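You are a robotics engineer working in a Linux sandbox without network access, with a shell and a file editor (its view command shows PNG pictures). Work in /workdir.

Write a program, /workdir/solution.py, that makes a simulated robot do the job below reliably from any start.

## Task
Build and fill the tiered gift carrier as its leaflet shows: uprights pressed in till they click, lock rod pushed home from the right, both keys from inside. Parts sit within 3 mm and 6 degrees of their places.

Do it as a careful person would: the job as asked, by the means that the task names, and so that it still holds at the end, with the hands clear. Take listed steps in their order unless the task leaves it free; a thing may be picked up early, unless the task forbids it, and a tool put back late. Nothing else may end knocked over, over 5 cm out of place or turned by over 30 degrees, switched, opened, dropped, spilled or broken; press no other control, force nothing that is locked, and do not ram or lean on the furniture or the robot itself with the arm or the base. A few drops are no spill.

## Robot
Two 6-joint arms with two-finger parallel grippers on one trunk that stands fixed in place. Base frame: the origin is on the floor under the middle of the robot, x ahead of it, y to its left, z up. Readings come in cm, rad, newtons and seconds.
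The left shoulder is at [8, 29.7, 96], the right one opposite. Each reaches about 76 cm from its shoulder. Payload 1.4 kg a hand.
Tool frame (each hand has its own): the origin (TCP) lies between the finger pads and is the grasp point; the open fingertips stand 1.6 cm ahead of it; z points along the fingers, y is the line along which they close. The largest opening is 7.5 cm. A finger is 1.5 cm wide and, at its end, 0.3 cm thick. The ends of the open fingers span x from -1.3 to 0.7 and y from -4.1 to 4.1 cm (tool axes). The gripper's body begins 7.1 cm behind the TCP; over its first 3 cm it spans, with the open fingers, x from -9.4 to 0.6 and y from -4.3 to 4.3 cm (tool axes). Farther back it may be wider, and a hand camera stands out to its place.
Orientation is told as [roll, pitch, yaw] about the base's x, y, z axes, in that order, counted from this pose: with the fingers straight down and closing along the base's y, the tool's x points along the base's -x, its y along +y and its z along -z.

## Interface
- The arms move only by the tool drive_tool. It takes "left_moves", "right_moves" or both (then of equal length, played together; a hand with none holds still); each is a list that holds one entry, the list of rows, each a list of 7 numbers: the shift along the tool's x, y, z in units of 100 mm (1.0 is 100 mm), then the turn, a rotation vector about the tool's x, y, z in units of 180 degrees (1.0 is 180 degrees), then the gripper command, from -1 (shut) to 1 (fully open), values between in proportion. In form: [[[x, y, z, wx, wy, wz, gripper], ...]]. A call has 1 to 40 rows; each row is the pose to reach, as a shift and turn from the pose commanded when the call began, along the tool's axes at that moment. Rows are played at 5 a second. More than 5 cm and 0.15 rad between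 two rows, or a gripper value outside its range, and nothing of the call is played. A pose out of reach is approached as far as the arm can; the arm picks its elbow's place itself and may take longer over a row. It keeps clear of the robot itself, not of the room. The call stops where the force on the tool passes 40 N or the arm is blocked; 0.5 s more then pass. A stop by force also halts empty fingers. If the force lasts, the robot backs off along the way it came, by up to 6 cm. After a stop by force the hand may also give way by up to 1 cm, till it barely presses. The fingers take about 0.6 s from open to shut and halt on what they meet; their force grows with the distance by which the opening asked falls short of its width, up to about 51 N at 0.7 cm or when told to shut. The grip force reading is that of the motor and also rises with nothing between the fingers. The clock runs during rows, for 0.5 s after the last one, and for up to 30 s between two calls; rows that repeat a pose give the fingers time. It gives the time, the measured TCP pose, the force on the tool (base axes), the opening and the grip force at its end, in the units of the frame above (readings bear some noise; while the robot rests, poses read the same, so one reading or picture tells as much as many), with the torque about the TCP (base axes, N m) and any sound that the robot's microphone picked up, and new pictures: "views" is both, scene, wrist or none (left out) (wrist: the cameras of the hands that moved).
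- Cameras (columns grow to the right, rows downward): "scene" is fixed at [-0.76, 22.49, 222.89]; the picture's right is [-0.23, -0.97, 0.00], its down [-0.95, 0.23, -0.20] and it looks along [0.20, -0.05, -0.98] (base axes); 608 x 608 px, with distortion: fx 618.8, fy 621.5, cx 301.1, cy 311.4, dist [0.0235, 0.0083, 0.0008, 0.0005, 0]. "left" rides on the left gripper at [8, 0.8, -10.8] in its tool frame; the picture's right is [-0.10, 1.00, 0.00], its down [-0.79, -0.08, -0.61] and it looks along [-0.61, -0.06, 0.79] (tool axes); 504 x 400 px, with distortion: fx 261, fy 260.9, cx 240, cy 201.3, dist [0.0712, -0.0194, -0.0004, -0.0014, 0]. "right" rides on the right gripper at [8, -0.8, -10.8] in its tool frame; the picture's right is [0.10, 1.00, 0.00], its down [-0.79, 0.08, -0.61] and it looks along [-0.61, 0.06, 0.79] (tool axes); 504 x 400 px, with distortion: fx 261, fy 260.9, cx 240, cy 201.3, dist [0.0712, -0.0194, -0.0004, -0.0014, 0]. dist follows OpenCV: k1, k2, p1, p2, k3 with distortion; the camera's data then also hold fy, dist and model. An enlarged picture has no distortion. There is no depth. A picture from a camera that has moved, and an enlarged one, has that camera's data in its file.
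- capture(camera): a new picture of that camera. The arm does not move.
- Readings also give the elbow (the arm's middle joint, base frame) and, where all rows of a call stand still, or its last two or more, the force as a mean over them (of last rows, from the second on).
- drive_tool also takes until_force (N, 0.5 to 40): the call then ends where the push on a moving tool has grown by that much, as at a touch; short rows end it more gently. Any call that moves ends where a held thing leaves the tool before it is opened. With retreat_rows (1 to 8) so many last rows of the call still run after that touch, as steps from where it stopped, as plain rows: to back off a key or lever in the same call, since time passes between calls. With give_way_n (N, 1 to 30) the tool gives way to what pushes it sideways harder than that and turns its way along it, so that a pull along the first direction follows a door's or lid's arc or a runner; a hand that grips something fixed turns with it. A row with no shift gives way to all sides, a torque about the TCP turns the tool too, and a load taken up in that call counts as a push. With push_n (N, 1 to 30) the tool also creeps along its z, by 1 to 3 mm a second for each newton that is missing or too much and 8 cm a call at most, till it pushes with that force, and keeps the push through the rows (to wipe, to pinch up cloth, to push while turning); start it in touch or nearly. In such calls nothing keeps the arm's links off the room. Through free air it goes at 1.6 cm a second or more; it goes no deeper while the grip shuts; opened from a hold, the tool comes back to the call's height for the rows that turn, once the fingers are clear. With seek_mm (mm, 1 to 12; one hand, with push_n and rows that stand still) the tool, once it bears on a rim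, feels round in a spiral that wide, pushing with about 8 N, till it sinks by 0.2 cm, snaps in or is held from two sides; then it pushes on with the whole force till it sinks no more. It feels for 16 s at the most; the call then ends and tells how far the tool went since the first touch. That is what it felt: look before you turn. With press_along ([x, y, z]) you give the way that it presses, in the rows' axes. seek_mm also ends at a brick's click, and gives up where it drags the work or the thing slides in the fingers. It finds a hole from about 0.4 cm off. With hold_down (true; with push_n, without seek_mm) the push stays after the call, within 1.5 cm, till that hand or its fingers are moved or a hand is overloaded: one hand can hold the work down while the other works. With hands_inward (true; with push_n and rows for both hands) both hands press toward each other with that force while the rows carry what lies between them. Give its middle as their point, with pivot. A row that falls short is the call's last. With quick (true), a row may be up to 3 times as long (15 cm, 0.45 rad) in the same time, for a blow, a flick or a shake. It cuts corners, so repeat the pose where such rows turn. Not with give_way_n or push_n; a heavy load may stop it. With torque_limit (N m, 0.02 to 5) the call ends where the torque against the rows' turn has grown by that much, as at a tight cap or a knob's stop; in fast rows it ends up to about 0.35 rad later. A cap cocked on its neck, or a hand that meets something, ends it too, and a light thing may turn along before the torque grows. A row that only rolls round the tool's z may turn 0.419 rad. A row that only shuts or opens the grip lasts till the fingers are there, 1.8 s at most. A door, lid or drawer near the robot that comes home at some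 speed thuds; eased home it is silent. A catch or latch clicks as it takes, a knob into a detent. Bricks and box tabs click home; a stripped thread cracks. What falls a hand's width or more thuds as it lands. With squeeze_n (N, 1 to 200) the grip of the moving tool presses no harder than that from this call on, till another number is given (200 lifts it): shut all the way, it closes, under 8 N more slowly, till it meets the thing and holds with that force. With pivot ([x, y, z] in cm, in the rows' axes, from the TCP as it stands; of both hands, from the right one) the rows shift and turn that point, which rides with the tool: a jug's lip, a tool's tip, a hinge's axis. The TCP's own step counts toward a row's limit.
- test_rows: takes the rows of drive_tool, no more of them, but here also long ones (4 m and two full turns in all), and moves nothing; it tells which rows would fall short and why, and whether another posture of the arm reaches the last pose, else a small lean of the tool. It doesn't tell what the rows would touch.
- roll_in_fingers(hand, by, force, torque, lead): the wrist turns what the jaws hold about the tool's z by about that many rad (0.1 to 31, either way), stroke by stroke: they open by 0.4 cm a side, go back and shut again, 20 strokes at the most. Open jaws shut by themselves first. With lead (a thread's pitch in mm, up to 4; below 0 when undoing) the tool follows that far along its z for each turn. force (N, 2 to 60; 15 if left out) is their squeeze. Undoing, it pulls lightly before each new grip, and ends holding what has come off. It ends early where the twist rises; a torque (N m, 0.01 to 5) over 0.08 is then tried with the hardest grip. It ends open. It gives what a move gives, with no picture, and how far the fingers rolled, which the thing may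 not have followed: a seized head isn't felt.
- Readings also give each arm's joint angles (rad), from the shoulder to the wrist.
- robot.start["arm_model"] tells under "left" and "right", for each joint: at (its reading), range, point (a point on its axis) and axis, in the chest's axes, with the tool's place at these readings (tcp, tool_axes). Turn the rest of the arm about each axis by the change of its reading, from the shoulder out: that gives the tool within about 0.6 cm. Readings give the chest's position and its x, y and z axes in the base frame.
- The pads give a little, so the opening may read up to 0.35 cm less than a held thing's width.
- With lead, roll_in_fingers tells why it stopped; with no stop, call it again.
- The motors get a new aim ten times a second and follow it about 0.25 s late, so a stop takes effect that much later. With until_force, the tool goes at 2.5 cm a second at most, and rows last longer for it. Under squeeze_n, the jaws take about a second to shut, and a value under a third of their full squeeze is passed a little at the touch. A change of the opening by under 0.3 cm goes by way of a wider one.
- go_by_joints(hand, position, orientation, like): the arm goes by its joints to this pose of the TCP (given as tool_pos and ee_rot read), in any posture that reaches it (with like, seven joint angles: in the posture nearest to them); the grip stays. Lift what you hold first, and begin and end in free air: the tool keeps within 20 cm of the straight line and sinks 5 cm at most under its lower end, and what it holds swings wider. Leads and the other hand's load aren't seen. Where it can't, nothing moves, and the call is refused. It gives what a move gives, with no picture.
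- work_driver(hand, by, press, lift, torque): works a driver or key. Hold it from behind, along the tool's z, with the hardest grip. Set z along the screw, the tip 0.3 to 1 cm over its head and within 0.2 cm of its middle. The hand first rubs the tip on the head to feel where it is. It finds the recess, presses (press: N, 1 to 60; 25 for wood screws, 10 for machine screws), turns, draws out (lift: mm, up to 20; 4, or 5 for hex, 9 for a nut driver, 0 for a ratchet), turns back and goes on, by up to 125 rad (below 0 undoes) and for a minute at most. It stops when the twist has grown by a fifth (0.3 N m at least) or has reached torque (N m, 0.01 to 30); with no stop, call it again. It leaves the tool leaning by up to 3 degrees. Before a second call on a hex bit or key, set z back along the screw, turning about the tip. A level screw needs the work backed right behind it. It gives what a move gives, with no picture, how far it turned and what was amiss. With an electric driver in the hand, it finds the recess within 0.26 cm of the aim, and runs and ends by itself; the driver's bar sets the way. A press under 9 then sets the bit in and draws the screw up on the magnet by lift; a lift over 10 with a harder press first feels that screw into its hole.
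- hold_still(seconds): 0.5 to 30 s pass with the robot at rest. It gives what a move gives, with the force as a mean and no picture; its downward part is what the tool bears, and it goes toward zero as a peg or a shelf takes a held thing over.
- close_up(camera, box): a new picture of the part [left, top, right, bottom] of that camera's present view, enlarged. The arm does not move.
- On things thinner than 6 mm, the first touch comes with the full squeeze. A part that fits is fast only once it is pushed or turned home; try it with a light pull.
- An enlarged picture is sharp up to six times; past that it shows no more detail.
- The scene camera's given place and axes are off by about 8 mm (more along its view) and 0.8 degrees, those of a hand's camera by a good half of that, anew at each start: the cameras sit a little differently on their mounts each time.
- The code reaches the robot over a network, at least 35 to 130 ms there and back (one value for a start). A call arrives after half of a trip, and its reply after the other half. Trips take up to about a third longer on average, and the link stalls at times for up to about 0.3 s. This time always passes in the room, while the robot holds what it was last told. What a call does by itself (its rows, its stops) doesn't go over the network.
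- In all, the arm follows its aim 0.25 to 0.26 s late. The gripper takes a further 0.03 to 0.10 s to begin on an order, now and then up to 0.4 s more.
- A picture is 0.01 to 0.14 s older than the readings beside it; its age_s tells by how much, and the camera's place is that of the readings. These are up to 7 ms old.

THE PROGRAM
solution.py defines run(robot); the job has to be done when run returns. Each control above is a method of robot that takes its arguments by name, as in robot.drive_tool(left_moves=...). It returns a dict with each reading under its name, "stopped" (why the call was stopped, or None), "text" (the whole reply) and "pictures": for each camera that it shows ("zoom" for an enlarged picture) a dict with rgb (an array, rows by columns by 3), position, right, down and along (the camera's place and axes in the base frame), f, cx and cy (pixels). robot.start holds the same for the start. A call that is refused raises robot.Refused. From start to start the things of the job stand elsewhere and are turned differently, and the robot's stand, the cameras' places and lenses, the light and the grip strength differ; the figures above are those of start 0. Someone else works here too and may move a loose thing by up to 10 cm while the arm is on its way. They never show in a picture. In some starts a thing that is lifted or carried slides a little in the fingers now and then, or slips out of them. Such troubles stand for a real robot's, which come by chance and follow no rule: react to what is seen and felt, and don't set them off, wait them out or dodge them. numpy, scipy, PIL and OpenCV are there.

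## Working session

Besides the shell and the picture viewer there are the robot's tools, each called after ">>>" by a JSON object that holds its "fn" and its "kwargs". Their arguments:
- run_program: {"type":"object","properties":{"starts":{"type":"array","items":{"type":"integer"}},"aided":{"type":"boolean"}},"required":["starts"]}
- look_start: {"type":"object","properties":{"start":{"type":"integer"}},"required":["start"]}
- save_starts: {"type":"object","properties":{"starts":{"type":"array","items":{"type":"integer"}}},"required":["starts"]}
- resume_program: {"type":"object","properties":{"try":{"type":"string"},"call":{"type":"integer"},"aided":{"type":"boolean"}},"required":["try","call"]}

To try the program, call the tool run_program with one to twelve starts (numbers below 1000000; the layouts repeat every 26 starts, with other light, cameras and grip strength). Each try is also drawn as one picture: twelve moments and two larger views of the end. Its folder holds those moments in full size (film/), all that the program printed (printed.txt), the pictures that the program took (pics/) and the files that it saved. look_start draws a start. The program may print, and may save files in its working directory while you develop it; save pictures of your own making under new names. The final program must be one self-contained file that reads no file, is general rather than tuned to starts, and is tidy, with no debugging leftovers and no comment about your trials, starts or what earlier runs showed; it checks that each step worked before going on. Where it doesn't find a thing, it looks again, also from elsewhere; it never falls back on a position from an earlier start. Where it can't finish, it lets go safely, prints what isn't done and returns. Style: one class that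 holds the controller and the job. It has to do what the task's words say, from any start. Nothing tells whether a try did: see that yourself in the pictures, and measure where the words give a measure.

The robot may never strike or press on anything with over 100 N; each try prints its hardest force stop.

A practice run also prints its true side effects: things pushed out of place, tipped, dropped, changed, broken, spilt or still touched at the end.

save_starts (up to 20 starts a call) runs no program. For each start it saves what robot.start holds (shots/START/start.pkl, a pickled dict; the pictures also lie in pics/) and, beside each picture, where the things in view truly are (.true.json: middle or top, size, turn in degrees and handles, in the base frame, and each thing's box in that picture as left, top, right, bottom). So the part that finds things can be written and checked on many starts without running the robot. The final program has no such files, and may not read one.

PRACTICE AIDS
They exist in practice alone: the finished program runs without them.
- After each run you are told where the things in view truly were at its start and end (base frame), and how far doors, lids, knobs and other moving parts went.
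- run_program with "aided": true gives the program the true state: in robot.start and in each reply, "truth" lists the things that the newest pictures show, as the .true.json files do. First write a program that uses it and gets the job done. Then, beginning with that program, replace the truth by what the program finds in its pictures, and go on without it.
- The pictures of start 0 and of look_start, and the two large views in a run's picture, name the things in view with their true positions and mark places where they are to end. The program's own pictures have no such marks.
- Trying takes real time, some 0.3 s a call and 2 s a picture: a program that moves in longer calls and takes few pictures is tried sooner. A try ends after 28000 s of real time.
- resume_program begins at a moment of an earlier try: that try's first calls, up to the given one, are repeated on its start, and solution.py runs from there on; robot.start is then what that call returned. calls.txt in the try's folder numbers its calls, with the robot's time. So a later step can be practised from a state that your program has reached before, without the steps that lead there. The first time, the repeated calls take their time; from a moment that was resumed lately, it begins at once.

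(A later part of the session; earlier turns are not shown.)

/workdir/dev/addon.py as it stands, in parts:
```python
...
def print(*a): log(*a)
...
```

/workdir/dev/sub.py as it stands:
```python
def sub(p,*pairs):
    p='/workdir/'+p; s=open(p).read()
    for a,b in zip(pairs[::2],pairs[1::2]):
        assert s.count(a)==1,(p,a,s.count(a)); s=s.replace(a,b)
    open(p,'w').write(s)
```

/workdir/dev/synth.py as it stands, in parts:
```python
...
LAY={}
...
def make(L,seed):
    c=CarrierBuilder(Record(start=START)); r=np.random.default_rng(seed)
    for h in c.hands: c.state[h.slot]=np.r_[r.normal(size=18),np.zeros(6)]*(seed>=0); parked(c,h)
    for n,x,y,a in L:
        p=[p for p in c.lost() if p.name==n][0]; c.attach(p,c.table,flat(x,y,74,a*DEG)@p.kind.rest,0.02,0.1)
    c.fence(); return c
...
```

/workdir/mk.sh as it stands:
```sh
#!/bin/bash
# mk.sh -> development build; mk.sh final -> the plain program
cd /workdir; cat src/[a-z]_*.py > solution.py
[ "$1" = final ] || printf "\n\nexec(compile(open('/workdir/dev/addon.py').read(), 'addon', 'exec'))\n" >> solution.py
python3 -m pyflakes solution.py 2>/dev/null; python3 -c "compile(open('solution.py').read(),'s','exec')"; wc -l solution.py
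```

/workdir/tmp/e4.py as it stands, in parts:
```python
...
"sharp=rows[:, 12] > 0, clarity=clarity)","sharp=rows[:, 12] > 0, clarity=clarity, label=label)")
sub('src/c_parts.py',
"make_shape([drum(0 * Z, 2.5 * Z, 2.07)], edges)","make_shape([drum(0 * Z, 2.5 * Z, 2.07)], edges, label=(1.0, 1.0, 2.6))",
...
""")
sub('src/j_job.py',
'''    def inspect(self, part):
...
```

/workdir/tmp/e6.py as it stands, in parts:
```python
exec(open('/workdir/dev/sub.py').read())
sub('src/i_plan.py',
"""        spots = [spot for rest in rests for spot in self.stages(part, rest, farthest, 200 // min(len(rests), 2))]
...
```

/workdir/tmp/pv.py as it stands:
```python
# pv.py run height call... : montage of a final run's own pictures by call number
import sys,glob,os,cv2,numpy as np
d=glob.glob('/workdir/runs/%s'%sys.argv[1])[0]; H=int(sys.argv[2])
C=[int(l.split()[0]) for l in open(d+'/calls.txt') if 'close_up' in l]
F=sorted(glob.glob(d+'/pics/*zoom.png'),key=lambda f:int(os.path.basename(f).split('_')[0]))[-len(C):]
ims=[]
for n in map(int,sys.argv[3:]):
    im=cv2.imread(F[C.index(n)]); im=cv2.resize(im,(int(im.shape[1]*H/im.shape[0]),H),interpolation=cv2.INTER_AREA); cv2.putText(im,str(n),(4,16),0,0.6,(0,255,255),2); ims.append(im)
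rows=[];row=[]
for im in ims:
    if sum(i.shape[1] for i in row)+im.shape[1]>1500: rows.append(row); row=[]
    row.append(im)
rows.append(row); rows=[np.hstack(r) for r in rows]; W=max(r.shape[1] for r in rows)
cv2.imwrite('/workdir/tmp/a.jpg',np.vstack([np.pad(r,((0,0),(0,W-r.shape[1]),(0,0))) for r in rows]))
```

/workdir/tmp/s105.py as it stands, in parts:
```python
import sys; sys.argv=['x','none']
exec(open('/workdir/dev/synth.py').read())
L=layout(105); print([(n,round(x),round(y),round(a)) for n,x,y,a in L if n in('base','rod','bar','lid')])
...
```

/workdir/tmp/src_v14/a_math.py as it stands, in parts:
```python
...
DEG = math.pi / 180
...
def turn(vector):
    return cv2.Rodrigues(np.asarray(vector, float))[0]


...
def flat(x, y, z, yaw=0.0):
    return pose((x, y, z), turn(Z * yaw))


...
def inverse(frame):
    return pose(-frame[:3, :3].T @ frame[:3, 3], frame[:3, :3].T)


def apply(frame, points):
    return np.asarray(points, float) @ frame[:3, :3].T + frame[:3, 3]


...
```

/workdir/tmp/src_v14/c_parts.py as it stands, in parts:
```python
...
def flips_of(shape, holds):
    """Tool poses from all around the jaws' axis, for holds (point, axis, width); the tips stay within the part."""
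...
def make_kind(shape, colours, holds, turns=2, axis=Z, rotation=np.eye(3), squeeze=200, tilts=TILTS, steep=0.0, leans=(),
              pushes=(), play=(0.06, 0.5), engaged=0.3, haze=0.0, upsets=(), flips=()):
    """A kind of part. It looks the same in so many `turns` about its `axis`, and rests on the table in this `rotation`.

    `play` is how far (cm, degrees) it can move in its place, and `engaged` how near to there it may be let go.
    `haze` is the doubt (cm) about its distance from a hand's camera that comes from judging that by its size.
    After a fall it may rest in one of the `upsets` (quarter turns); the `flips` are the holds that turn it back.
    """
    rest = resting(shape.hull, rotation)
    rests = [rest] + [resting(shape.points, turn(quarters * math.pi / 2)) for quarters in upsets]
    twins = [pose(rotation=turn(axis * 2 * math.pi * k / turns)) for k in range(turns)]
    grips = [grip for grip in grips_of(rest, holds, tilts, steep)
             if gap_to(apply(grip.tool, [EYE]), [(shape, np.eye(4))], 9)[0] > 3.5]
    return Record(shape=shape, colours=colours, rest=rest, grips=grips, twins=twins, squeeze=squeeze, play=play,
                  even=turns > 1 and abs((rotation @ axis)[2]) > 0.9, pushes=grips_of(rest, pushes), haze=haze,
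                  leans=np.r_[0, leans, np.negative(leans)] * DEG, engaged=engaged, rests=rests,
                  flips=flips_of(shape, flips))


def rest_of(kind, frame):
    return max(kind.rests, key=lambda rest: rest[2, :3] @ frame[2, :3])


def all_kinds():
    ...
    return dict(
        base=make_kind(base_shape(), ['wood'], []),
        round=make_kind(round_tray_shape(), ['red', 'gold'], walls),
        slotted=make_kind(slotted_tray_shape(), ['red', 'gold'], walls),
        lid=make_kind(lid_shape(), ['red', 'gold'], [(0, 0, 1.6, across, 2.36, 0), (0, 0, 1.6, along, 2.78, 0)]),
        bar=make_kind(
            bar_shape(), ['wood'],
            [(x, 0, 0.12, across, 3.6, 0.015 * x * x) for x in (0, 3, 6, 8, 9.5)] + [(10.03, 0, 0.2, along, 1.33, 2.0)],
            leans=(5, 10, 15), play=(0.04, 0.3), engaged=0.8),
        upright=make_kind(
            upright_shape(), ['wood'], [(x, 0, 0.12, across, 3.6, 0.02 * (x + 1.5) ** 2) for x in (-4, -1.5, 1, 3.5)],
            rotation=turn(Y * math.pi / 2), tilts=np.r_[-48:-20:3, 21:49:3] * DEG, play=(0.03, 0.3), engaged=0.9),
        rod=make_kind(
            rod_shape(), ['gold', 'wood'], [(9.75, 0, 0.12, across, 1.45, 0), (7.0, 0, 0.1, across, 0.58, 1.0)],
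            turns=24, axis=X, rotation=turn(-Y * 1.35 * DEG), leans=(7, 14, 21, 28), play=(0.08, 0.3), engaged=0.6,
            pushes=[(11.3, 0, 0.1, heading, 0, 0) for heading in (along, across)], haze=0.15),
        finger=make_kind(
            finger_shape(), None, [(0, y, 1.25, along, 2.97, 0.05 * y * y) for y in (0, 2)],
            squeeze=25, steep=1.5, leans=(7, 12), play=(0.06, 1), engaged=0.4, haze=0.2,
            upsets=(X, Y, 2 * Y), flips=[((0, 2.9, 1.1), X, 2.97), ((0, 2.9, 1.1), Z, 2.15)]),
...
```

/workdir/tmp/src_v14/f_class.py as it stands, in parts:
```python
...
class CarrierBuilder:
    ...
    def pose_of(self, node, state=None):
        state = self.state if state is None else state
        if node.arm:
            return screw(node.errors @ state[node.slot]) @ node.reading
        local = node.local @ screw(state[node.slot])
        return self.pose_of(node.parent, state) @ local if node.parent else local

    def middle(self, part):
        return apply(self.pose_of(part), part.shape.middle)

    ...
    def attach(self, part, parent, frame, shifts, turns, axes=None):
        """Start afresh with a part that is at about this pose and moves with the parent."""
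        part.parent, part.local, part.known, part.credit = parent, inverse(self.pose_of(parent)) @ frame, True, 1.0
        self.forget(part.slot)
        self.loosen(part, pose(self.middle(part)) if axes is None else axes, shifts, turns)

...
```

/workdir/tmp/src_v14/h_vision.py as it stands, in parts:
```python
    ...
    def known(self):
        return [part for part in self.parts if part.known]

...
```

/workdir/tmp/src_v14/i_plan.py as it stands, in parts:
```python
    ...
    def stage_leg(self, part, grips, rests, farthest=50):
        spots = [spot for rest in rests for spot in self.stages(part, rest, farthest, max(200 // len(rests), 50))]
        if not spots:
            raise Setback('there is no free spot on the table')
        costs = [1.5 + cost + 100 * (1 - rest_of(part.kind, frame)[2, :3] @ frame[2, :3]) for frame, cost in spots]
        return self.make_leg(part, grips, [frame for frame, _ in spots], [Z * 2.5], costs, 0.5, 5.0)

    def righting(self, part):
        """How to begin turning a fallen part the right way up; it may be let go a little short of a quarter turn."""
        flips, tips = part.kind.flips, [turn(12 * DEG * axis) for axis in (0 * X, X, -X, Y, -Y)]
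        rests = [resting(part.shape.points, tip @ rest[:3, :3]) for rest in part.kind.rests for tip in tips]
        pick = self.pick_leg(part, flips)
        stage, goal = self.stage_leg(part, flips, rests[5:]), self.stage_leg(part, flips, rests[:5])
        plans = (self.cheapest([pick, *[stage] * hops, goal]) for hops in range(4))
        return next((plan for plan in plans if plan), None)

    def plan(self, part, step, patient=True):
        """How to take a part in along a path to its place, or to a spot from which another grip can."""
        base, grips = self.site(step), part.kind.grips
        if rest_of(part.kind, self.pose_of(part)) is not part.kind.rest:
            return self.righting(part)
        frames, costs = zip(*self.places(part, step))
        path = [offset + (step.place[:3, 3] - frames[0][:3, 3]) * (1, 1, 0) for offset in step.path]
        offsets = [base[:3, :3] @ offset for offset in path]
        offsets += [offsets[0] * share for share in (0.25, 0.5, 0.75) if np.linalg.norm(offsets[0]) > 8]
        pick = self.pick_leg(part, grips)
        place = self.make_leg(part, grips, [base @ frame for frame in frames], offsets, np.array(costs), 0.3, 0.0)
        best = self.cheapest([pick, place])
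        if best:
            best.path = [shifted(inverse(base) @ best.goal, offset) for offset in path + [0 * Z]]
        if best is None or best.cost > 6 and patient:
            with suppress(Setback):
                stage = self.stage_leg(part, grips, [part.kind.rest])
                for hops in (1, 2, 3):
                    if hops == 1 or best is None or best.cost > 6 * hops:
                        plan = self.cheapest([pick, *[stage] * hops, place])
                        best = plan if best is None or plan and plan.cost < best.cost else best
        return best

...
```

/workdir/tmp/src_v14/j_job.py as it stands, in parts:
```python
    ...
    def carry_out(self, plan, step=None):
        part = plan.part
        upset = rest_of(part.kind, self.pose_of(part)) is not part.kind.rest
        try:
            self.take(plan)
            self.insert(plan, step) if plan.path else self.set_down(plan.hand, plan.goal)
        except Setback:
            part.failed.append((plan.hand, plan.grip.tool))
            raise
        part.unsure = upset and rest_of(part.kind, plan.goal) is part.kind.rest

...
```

View /workdir/tmp/a.jpg

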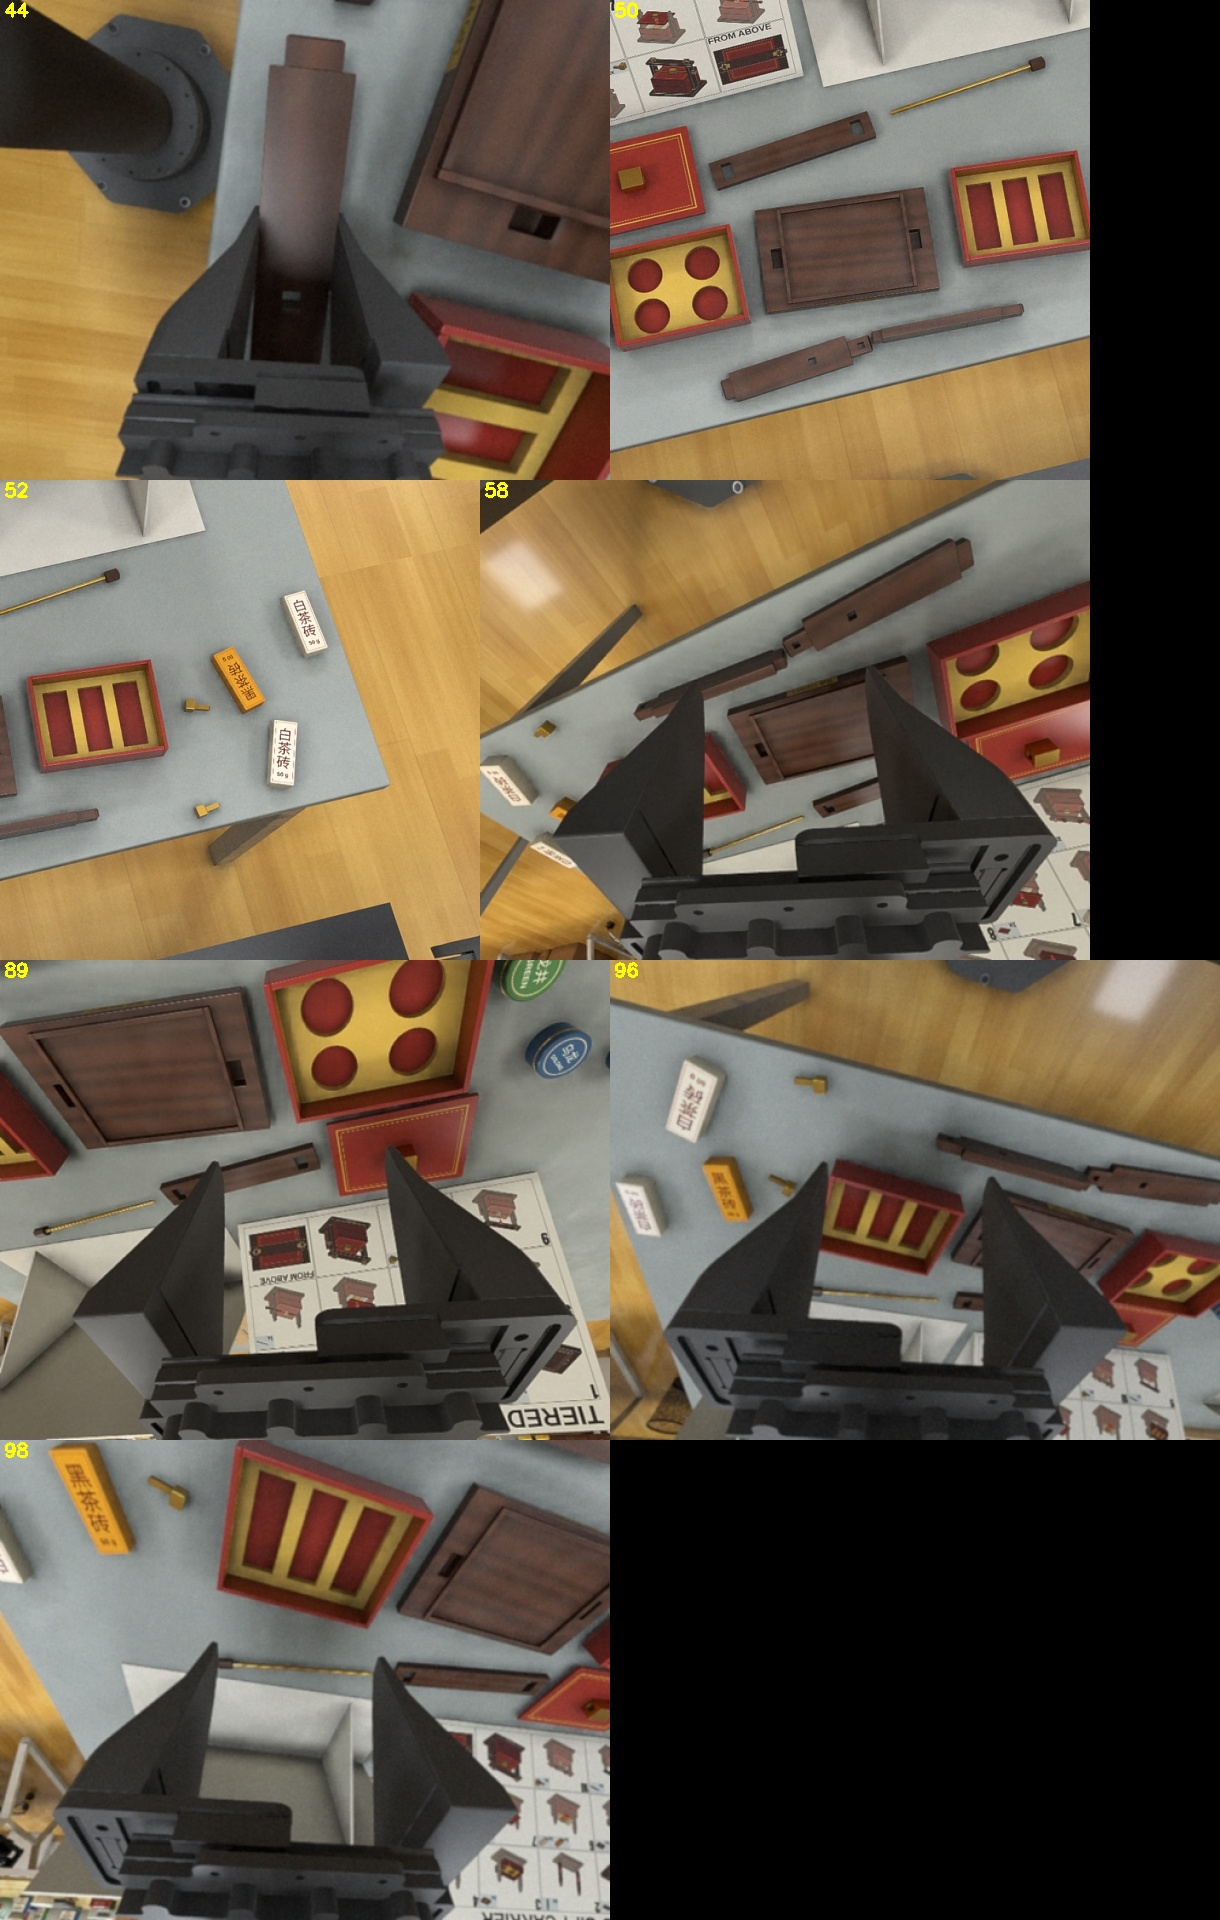

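```bash
cd /workdir; awk '{printf "%s:%d:%s ", $1,$2,substr($4,1,1)}' runs/041_start226/calls.txt | tr ' ' '\n' | sed -n 480,720p | grep ':c' | tr '\n' ' '; cat runs/041_start226/printed.txt | head
```

```text
484:885:c 485:885:c 486:887:c 488:889:c 493:894:c 496:905:c 497:905:c 498:906:c 501:908:c 502:908:c 505:911:c 506:912:c 521:939:c 522:940:c 527:949:c 528:949:c 535:974:c 536:975:c 537:975:c 539:977:c 548:985:c 551:996:c 552:997:c 553:999:c 555:1000:c 556:1001:c 559:1003:c 560:1005:c 578:1039:c 579:1041:c 595:1073:c 596:1074:c 601:1079:c 602:1080:c 607:1085:c 608:1085:c 612:1089:c 613:1090:c 621:1099:c 622:1100:c 626:1106:c 627:1106:c 630:1110:c 631:1111:c 634:1115:c 635:1116:c 642:1136:c 643:1137:c 644:1137:c 645:1137:c 646:1137:c 651:1155:c 652:1156:c 654:1158:c 659:1176:c 660:1176:c 661:1176:c 662:1176:c 663:1176:c 667:1190:c 668:1191:c 672:1206:c 673:1207:c 674:1207:c 675:1207:c 676:1207:c 681:1229:c 683:1235:c 685:1242:c 687:1247:c 695:1275:c 697:1280:c 703:1303:c 705:1308:c 711:1327:c 713:1333:c 719:1354:c right upright: something has been moved
middle tea finger: it does not go in
middle tea finger: it has been moved
middle tea finger: it has been moved
middle tea finger: it is not found
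middle tea finger: it is not found
middle tea finger: it is not found
middle tea finger: it is not found
middle tea finger: it is not found
middle tea finger: it is not found
```

View /workdir/runs/041_start226/film.png

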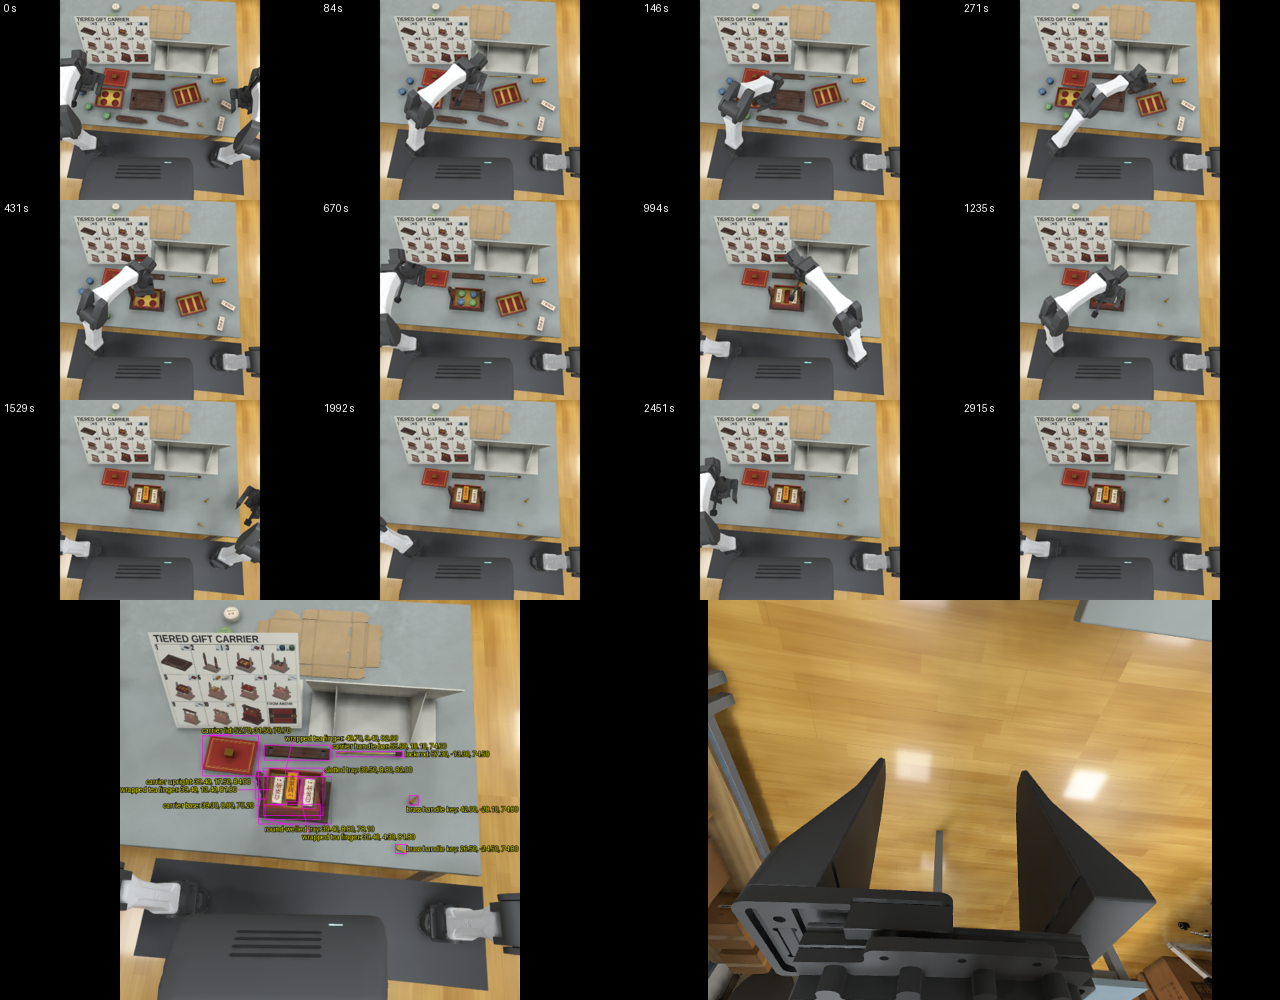

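```bash
cd /workdir; python3 tmp/pv.py 041_start226 370 539 551 553 556 560 579 596 602 608 613 622 627 631 635 652 654
```

```text
(no output)
```

View /workdir/tmp/a.jpg

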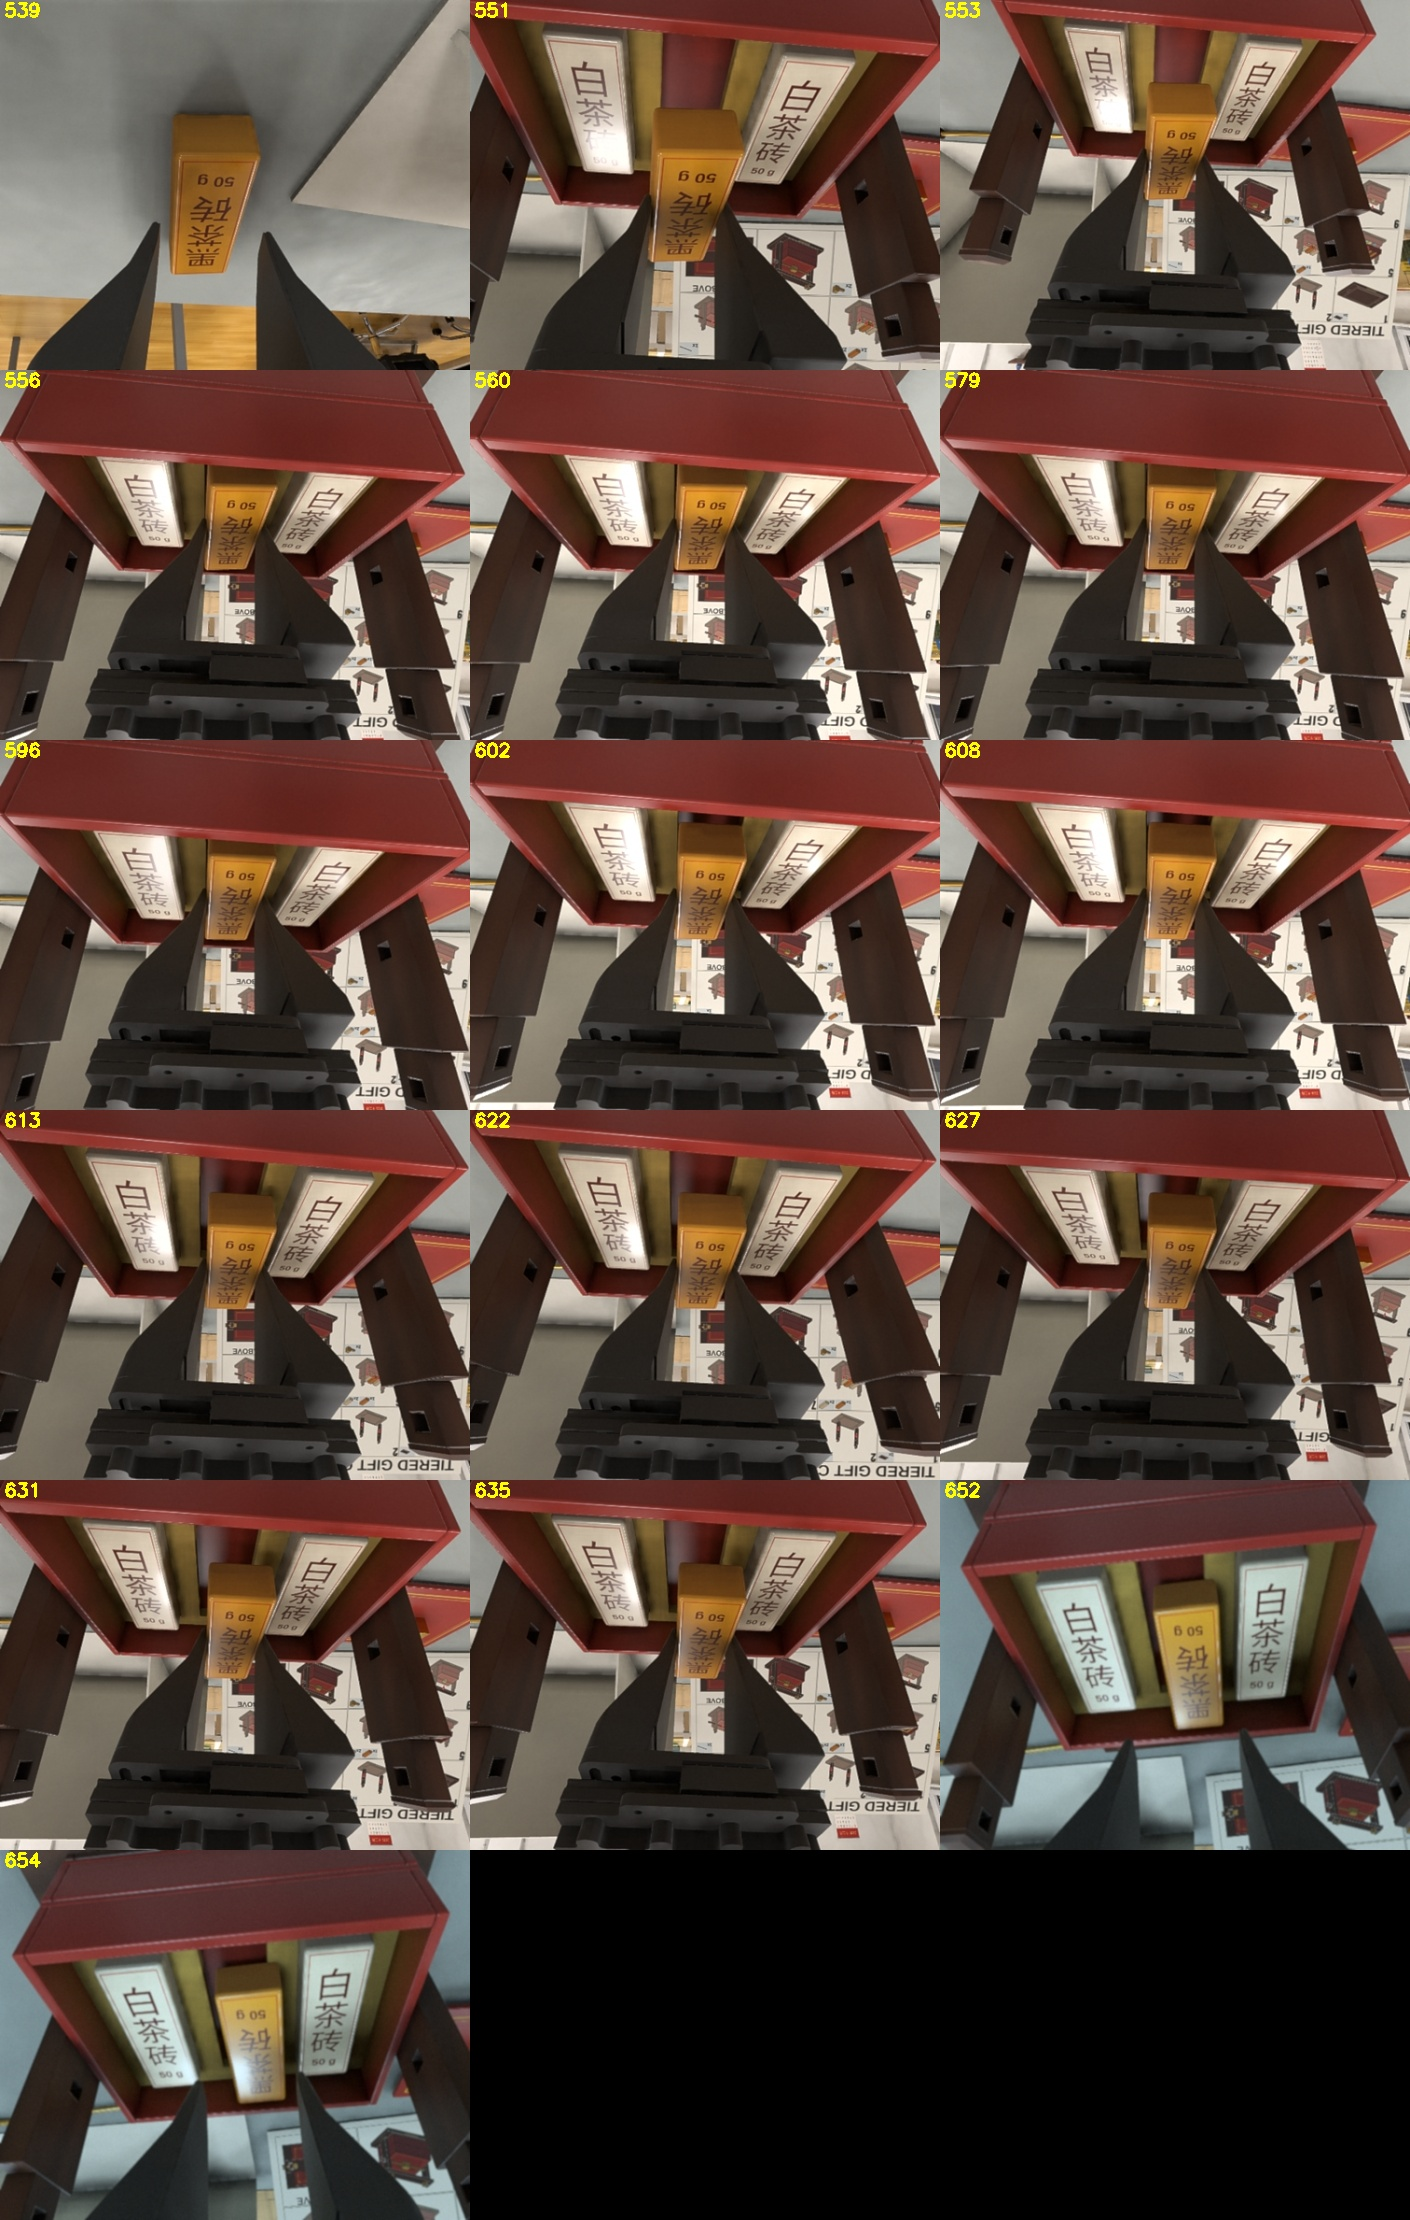

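```bash
cd /workdir; cat dev/sub.py; python3 - <<'E'
exec(open('dev/sub.py').read())
sub('src/c_parts.py',
"haze=0.0, upsets=(), flips=()):","haze=0.0, upsets=(), flips=(), topple=12):",
"""    After a fall it may rest in one of the `upsets` (quarter turns); the `flips` are the holds that turn it back.
""","""    After a fall it may rest in one of the `upsets` (quarter turns); the `flips` are the holds that turn it back.
    It topples into a resting pose by itself from so many degrees away.
""",
"flips=flips_of(shape, flips))","flips=flips_of(shape, flips), topple=topple * DEG)",
"leans=(5, 10, 15), play=(0.04, 0.3), engaged=0.8),","leans=(5, 10, 15), play=(0.04, 0.3), engaged=0.8,\n            upsets=(X,), flips=[((x, 0.9, 0.6), Z, 1.2) for x in (-3, 0, 3)], topple=42),",
"play=(0.03, 0.3), engaged=0.9),","play=(0.03, 0.3), engaged=0.9,\n            upsets=(X,), flips=[((0, 0.9, z), X, 1.2) for z in (5, 8)], topple=42),")
sub('src/i_plan.py',
"        costs = [1.5 + cost + 100 * (1 - rest_of(part.kind, frame)[2, :3] @ frame[2, :3]) for frame, cost in spots]",
"        costs = [1.5 + cost + 2.2 * (1 - rest_of(part.kind, frame)[2, :3] @ frame[2, :3]) / (1 - math.cos(part.kind.topple))\n                 for frame, cost in spots]",
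"[turn(12 * DEG * axis) for axis in","[turn(part.kind.topple * axis) for axis in",
"        if rest_of(part.kind, self.pose_of(part)) is not part.kind.rest:\n            return self.righting(part)","        if self.upset(part):\n            return self.righting(part)",
"    def righting(self, part):","""    def upset(self, part):
        return part.parent is self.table and rest_of(part.kind, self.pose_of(part)) is not part.kind.rest

    def righting(self, part):""")
sub('src/j_job.py',"""        part = plan.part
        upset = rest_of(part.kind, self.pose_of(part)) is not part.kind.rest
""","""        part, upset = plan.part, self.upset(plan.part)
""")
E
cat dev/replay.py | head -50; cat dev/synth.py | head -60
```

```text
def sub(p,*pairs):
    p='/workdir/'+p; s=open(p).read()
    for a,b in zip(pairs[::2],pairs[1::2]):
        assert s.count(a)==1,(p,a,s.count(a)); s=s.replace(a,b)
    open(p,'w').write(s)
# offline replay: Tape(run) is a robot that returns the recorded replies
exec(open('/workdir/dev/full.py').read())
class Tape:
    class Refused(Exception): pass
    def __init__(s,run):
        s.d=sorted(glob.glob('/workdir/runs/%s'%run) or glob.glob('/workdir/runs/%s*'%run))[0]; s.R=[e for e in raw(run) if e['name']!='aim']
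        class U(pickle.Unpickler):
            def find_class(q,m,n): return globals().get(n) or super().find_class(m,n)
        s.start=U(open(sorted(glob.glob(s.d+'/ck_*'))[0],'rb')).load()['start']; s.n=0
        fs=sorted(glob.glob(s.d+'/pics/*zoom.json'),key=lambda f:int(os.path.basename(f).split('_')[0])); cl=[e for e in s.R if e['name']=='close_up']
        s.pics={e['n']:f for e,f in zip(cl,fs[-len(cl):])}; s.by={e['n']:e for e in s.R}
    def pic(s,n):
        f=s.pics[n]; p=json.load(open(f)); p['rgb']=cv2.imread(f[:-4]+'png')[...,::-1]; return p
    def view(s,c,n):
        "notes the moves up to call n and gives its view"
        for k in range(s.n+1,n):
            if s.by[k]['name']!='close_up': c.note(s.by[k]['r'])
        s.n=n; name=s.by[n]['kw']['camera']; cam=c.scene if name=='scene' else [h.camera for h in c.hands if h.name==name][0]
        v=make_view(s.pic(n),c.pose_of(cam)); v.camera=cam; v.n=n; return v
    def shots(s): return [(n,s.by[n]['kw']['camera']) for n in s.pics]
    def truth(s,upto):
        out=[]
        for n in range(1,upto+1):
            for t in s.by[n]['r'].get('truth') or []:
                out=[o for o in out if o['name']!=t['name'] or np.linalg.norm(np.subtract(o['centre'],t['centre']))>1.5]+[t]
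        return out
def errors(c,T):
    out=[]
    for p in c.known():
        m=apply(c.pose_of(p),p.shape.middle); L=[apply(F,p.shape.middle) for k,F in filter(None,map(from_truth,T)) if k==p.name]
        if L: out.append('%s%s'%(p.name[:3],np.round(min((m-l for l in L),key=np.linalg.norm),1)))
    return ' '.join(out)
def scores(c): return ' '.join('%s%.2f'%(p.name[:3],p.match) for p in c.known() if p.amount>6)
# synthetic layouts for the planner
import sys
exec(open('/workdir/dev/full.py').read())
LAY={}
for k in range(13):
    T=json.load(open(sorted(glob.glob('/workdir/shots/%d/pics/*scene*.true.json'%k))[0])); T=T if isinstance(T,list) else T['things']
    LAY[k]=[(from_truth(t)[0],*t['centre'][:2],t['yaw']) for t in T if from_truth(t)]
N='base round slotted tin tin tin tin finger finger finger lid rod bar key key upright upright'.split()
for k,v in {13:'48.3 4.1 -95 48.2 25.5 -91 48 -18.1 -95 46.1 37.6 0 56 50.2 0 53.8 42.2 0 38.9 43.5 0 54.1 -48.4 -87 48.8 -37.6 103 37.9 -40.2 -111 63.1 28.2 -89 66 -16.1 -84 62.8 7.8 96 33.4 -29.1 -82 46.7 -31.7 -108 35.5 13.2 -87',
 14:'41.2 5 -92 37.3 29.7 -94 40.4 -15.8 -91 28.1 43.8 0 41.5 47 0 53.4 50.6 0 53.7 42.4 0 34.5 -45.6 109 50.4 -19.2 -177 50 -45.8 -44 52.1 27.4 -89 54.7 -23.9 -88 55.2 3.2 -84 25.7 -25.8 -110 46.2 -33.3 -24 25.5 16.1 -88 26.8 -8.5 -97',
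 15:'39.7 3.1 -81 38 25.5 -90 36.9 -18.4 -91 51.5 42.3 0 32.4 48.1 0 41.9 38.6 0 54 50.6 0 35.4 -42.7 -122 48.4 -40.5 -131 46.4 -23.5 -175 53.3 26 -95 57.6 -14.5 -90 52.5 5.2 -93 27.1 -33.5 121 26.2 -26.8 121 25.5 12.3 -91',
 16:'38.9 5.9 -89 38.7 34.4 -92 38 -14.5 -90 48.4 53.9 0 26.1 41.7 0 58.9 50.6 0 40.1 50 0 47.9 -37.8 -89 44.3 -26 92 29.5 -31.2 73 54.9 30.4 -89 53.5 -19.7 -94 51.3 8.1 -86 23.7 -14.9 -82 25.5 -21.8 109 26.6 21.3 -90 27.6 -0.2 -92',
 17:'48.9 -2.8 -91 48.5 20.6 -96 51 -24.6 -91 47.8 34.7 0 66.5 32.4 0 59.6 37.3 0 39.1 44 0 38.6 -36.4 128 48.8 -48.4 -54 61.8 -47.4 -120 63 20.5 -90 64.6 -29.7 -99 64.7 -1.5 -83 49.6 -41 23 46.7 -36.6 -37 34.8 6.7 -92 35.5 -14.5 -90',
 18:'55 8.5 -87 53.5 31 -87 54.8 -14.5 116 42.8 32.4 0 41.5 40.5 0 41.6 50.3 0 70.5 54 0 49.1 -29.4 -108 44.5 -38.6 -45 60.2 -37.1 172 68.4 31.4 -93 68.5 -13.3 -88 68.1 10.2 -81 40.8 -19.8 87 40.2 -28.9 -64 42 16.7 -91 42 -4 -90'}.items():
    LAY[k]=[(n,*r) for n,r in zip(N,np.array(v.split(),float).reshape(-1,3))]
LAY[15].append(('upright',26.5,-6.5,-90)); LAY[4].append(('tin',28.7,47.6,0))
START=pickle.load(open('/workdir/shots/0/start.pkl','rb'))
def put(c,h,T):
    h.reading=h.aim=c.reading_for(h,T); h.angles=joint_angles(h.arm,h.reading); h.errors=error_twists(h.arm,h.angles)
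def parked(c,h): put(c,h,flat(6,55*h.side,100,90*DEG*h.side)@pose(rotation=DOWN))
def make(L,seed):
    c=CarrierBuilder(Record(start=START)); r=np.random.default_rng(seed)
    for h in c.hands: c.state[h.slot]=np.r_[r.normal(size=18),np.zeros(6)]*(seed>=0); parked(c,h)
    for n,x,y,a in L:
        p=[p for p in c.lost() if p.name==n][0]; c.attach(p,c.table,flat(x,y,74,a*DEG)@p.kind.rest,0.02,0.1)
    c.fence(); return c
XR=eval(os.environ.get('XR','38.3,56'))
def layout(seed):
    r=np.random.default_rng(seed); K=all_kinds(); src=LAY[r.integers(len(LAY))]; b=[e for e in src if e[0]=='base'][0]
    bx,by=r.uniform(*XR),r.uniform(-11,14); out=[]; B=[]
    def add(n,f,gap=0.8):
        for k in range(400):
            x,y,a=f(k); F=flat(x,y,74,a*DEG)@K[n].rest
            if not B or gap_between([(K[n].shape,F)],B)>gap*(k<300) and apply(F,K[n].shape.hull)[:,0].min()>bx-18: break
        out.append((n,x,y,a)); B.append((K[n].shape,F))
    add('base',lambda k:(bx,by,r.uniform(-102,-78)))
    add('upright',lambda k:(bx+r.uniform(-15.7,-11.3),by+r.uniform(9,17),r.uniform(-102,-78)))
    add('upright',lambda k:(bx+r.uniform(-15.7,-11.3),by-r.uniform(6,14),r.uniform(-102,-78)))
    for n,x,y,a in sorted([e for e in src if e[0] not in('base','upright')],key=lambda e:-K[e[0]].shape.radius):
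        small=n in('finger','key','tin')
        add(n,lambda k:(x-b[1]+bx+r.normal()*(1+small+k/60),y-b[2]+by+r.normal()*(1+small+k/60),r.uniform(-180,180) if small else a+r.normal()*4))
    return out
def plan_all(c,upto=16,routes=False):
    out=[]
    for part in c.known() if upto>13 else []:
        if c.middle(part)[0]>c.middle(c.base)[0]+8:
            try: p=c.foresight(part)
            except Setback: out.append('NOSPOT'); continue
            if p: out.append('F:%s%.0f/%.1f'%(part.name,p.cost,p.grip.width)); c.attach(part,c.table,p.goal,0.02,0.1)
    for st in c.steps[:upto]:
        for number in range(3):
            try: p=c.choose(st,number==0)
            except Setback as e: out.append('NONE:'+st.kind); part=[q for q in c.known() if q.name==st.kind and not any(o.part is q for o in c.steps)][0]; break
            part=p.part; out.append('%s%.0f%s'%(p.hand.name[0],p.cost,'S'*(not p.path)))
            if routes:
                h=p.hand
                try:
                    h.opening=h.asked=min(7.5,p.grip.width+1); tag='reach'; c.route(h,joint_angles(h.arm,p.pick@pose(-5*Z)))
                    T=shifted(p.pick,2.5*Z); put(c,h,T); keep=part.parent,c.pose_of(part); c.attach(part,h,T@inverse(p.grip.tool),0.1,1); h.load=part; h.opening=h.asked=p.grip.width; tag='carry'
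                    c.route(h,joint_angles(h.arm,c.tool_for(h,shifted(p.goal,2.5*Z) if (not p.path) else c.site(st)@p.path[0])))
```

>>> {"fn": "save_starts", "kwargs": {"starts": [221,226]}}

```text
shots/221: start.pkl, pics/000_scene.true.json, pics/000_right.true.json, pics/000_left.true.json
shots/226: start.pkl, pics/000_scene.true.json, pics/000_right.true.json, pics/000_left.true.json
```

```bash
cd /workdir; ./mk.sh >/dev/null; cat dev/full.py | head -20; cat > tmp/edge.py <<'E'
src=open('/workdir/dev/synth.py').read(); exec(src[:src.index('def plan_all')])
import time
for k in (13,14,16,17,18,3,7):
    for name,ix in (('upright',0),('upright',1),('bar',0)):
        c=make(LAY[k],k); ps=[p for p in c.known() if p.name==name]
        if ix>=len(ps): continue
        p=ps[ix]; sp=c.pose_of(p)@inverse(p.kind.rest); m=c.middle(p)
        ax=c.pose_of(p)[:3,2 if name=='upright' else 0]; R=p.kind.rests[1]; a=R[:3,2 if name=='upright' else 0]
        c.attach(p,c.table,flat(m[0],m[1],74,math.atan2(ax[1],ax[0])-math.atan2(a[1],a[0]))@R,0.02,0.1)
        t=time.time(); st=[s for s in c.steps if s.kind==name][0]
        try: pl=c.plan(p,st)
        except Setback as e: pl=None; print(e)
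        if pl:
            T=pl.goal@pl.grip.tool
            print(k,name,np.round(m),pl.hand.name,'cost %.1f'%pl.cost,'pick z',np.round(pl.pick[:3,2],2),'tcp',np.round(pl.pick[2,3]-74,1),'goal',np.round(apply(pl.goal,p.shape.middle)),'flat' if rest_of(p.kind,pl.goal) is p.kind.rest else 'edge','z',np.round(T[:3,2],2),'y',np.round(T[:3,1],2),'%.0fs'%(time.time()-t))
        else: print(k,name,np.round(m),'NONE','%.0fs'%(time.time()-t))
E
OMP_NUM_THREADS=1 python3 tmp/edge.py
```

```text
exec(open('/workdir/dev/lib.py').read())
exec(compile(''.join(open(f).read() for f in sorted(glob.glob('/workdir/src/[f-z]_*.py'))),'class','exec'))
import json
def ck(pat):
    class U(pickle.Unpickler):
        def find_class(s,m,n): return globals().get(n) or super().find_class(m,n)
    d=U(open(sorted(glob.glob(pat))[-1],'rb')).load(); c=CarrierBuilder.__new__(CarrierBuilder); c.__dict__=d['d']; c.robot=Record(start=d['start'])
    c.kinds,old,c.steps=all_kinds(),c.steps,leaflet()
    for a,b in zip(c.steps,old):
        if hasattr(b,'part'): a.part,a.seat,a.done=b.part,b.seat,b.done
    for p in c.parts: p.kind=c.kinds[p.name]; p.shape=p.kind.shape
    f=CarrierBuilder(c.robot); c.links,c.palm,c.jaws,c.trunk=f.links,f.palm,f.jaws,f.trunk
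    for k,v in f.__dict__.items(): c.__dict__.setdefault(k,v)
    for a,b in zip(c.hands+c.parts,f.hands+f.parts):
        for k,v in b.__dict__.items(): a.__dict__.setdefault(k,1.0 if k=='credit' else v)
    if c.area is None: c.fence()
    return c
def shot(c,run,n):
    "the view of call n of a run, with the readings of then"
    R=raw(run); e=[e for e in R if e['n']==n and e['name']=='close_up'][0]; c.note([x['r'] for x in R if x['n']<n and x['name']=='drive_tool'][-1])
13 upright [36. 13. 75.] left cost 4.2 pick z [-0.01  0.26 -0.97] tcp 3.8 goal [37. 28. 76.] flat z [ 0.62 -0.44 -0.65] y [-0.64  0.18 -0.74] 0s
13 bar [63.  8. 75.] left cost 5.1 pick z [ 0.14 -0.77 -0.63] tcp 3.5 goal [44. 49. 82.] flat z [ 0.6   0.61 -0.52] y [ 0.67 -0.02  0.74] 0s
14 upright [26. 16. 75.] left cost 4.2 pick z [ 0.02 -0.5  -0.87] tcp 3.7 goal [ 36. -34.  81.] flat z [-0.37 -0.87 -0.33] y [ 0.46 -0.49  0.74] 0s
14 upright [27. -8. 75.] right cost 4.0 pick z [ 0.03  0.26 -0.97] tcp 3.8 goal [ 40. -38.  76.] flat z [ 0.67  0.36 -0.65] y [0.45 0.49 0.74] 0s
14 bar [55.  3. 75.] left cost 4.4 pick z [ 0.14 -0.7  -0.7 ] tcp 1.8 goal [ 35. -31.  82.] flat z [-0.15 -0.87 -0.47] y [-0.46  0.48 -0.74] 1s
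16 upright [27. 21. 75.] left cost 4.1 pick z [ 0.    0.63 -0.78] tcp 3.6 goal [ 49. -14.  81.] flat z [ 0.68 -0.6  -0.42] y [ 0.13  0.66 -0.74] 0s
16 upright [28. -0. 75.] left cost 4.2 pick z [-0.02 -0.5  -0.87] tcp 3.7 goal [35. 54. 76.] flat z [ 0.69 -0.43 -0.58] y [-0.23  0.63 -0.74] 0s
16 bar [51.  8. 75.] left cost 4.3 pick z [ 0.05 -0.78 -0.63] tcp 3.4 goal [34. 54. 82.] flat z [ 0.73 -0.44 -0.52] y [-0.64 -0.19 -0.74] 0s
17 upright [35.  7. 75.] left cost 4.0 pick z [-0.01 -0.26 -0.97] tcp 3.8 goal [43. 39. 76.] flat z [ 0.74 -0.17 -0.65] y [-0.56  0.36 -0.74] 0s
17 upright [ 36. -14.  75.] right cost 4.1 pick z [ 0.   -0.26 -0.97] tcp 3.8 goal [ 38. -17.  76.] flat z [ 0.57  0.51 -0.65] y [0.62 0.25 0.74] 0s
17 bar [65. -2. 75.] left cost 8.0 pick z [ 0.27 -0.68 -0.68] tcp 3.7 goal [47. 42. 82.] flat z [ 0.87 -0.16 -0.47] y [-0.49 -0.46 -0.74] 0s
18 upright [42. 17. 75.] left cost 3.9 pick z [-0.   -0.26 -0.97] tcp 3.8 goal [49. 50. 76.] flat z [ 0.68  0.35 -0.65] y [-0.66 -0.08 -0.74] 0s
18 upright [42. -4. 75.] left cost 3.9 pick z [ 0.   -0.5  -0.87] tcp 3.7 goal [49. 50. 76.] flat z [ 0.58  0.58 -0.58] y [-0.66 -0.08 -0.74] 0s
18 bar [68. 10. 75.] left cost 8.3 pick z [ 0.28 -0.74 -0.61] tcp 3.6 goal [50. 49. 82.] flat z [ 0.85 -0.03 -0.52] y [-0.47 -0.48 -0.74] 0s
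3 upright [31. 17. 75.] left cost 4.1 pick z [-0.02  0.5  -0.87] tcp 3.7 goal [49. 58. 81.] flat z [ 0.59  0.73 -0.33] y [-0.64  0.18 -0.74] 0s
3 bar [58.  8. 75.] left cost 4.6 pick z [ 0.03 -0.78 -0.63] tcp 3.5 goal [46. 52. 82.] flat z [ 0.83  0.18 -0.52] y [-0.34 -0.58 -0.74] 0s
7 upright [32. 10. 75.] left cost 4.1 pick z [-0.08 -0.49 -0.87] tcp 3.7 goal [ 31. -15.  76.] flat z [-0.5  -0.65 -0.58] y [ 0.65  0.17 -0.74] 0s
7 bar [60.  1. 75.] left cost 4.7 pick z [ 0.11 -0.77 -0.63] tcp 3.5 goal [ 31. -11.  82.] flat z [-0.54 -0.66 -0.52] y [-0.1   0.66 -0.74] 0s
```

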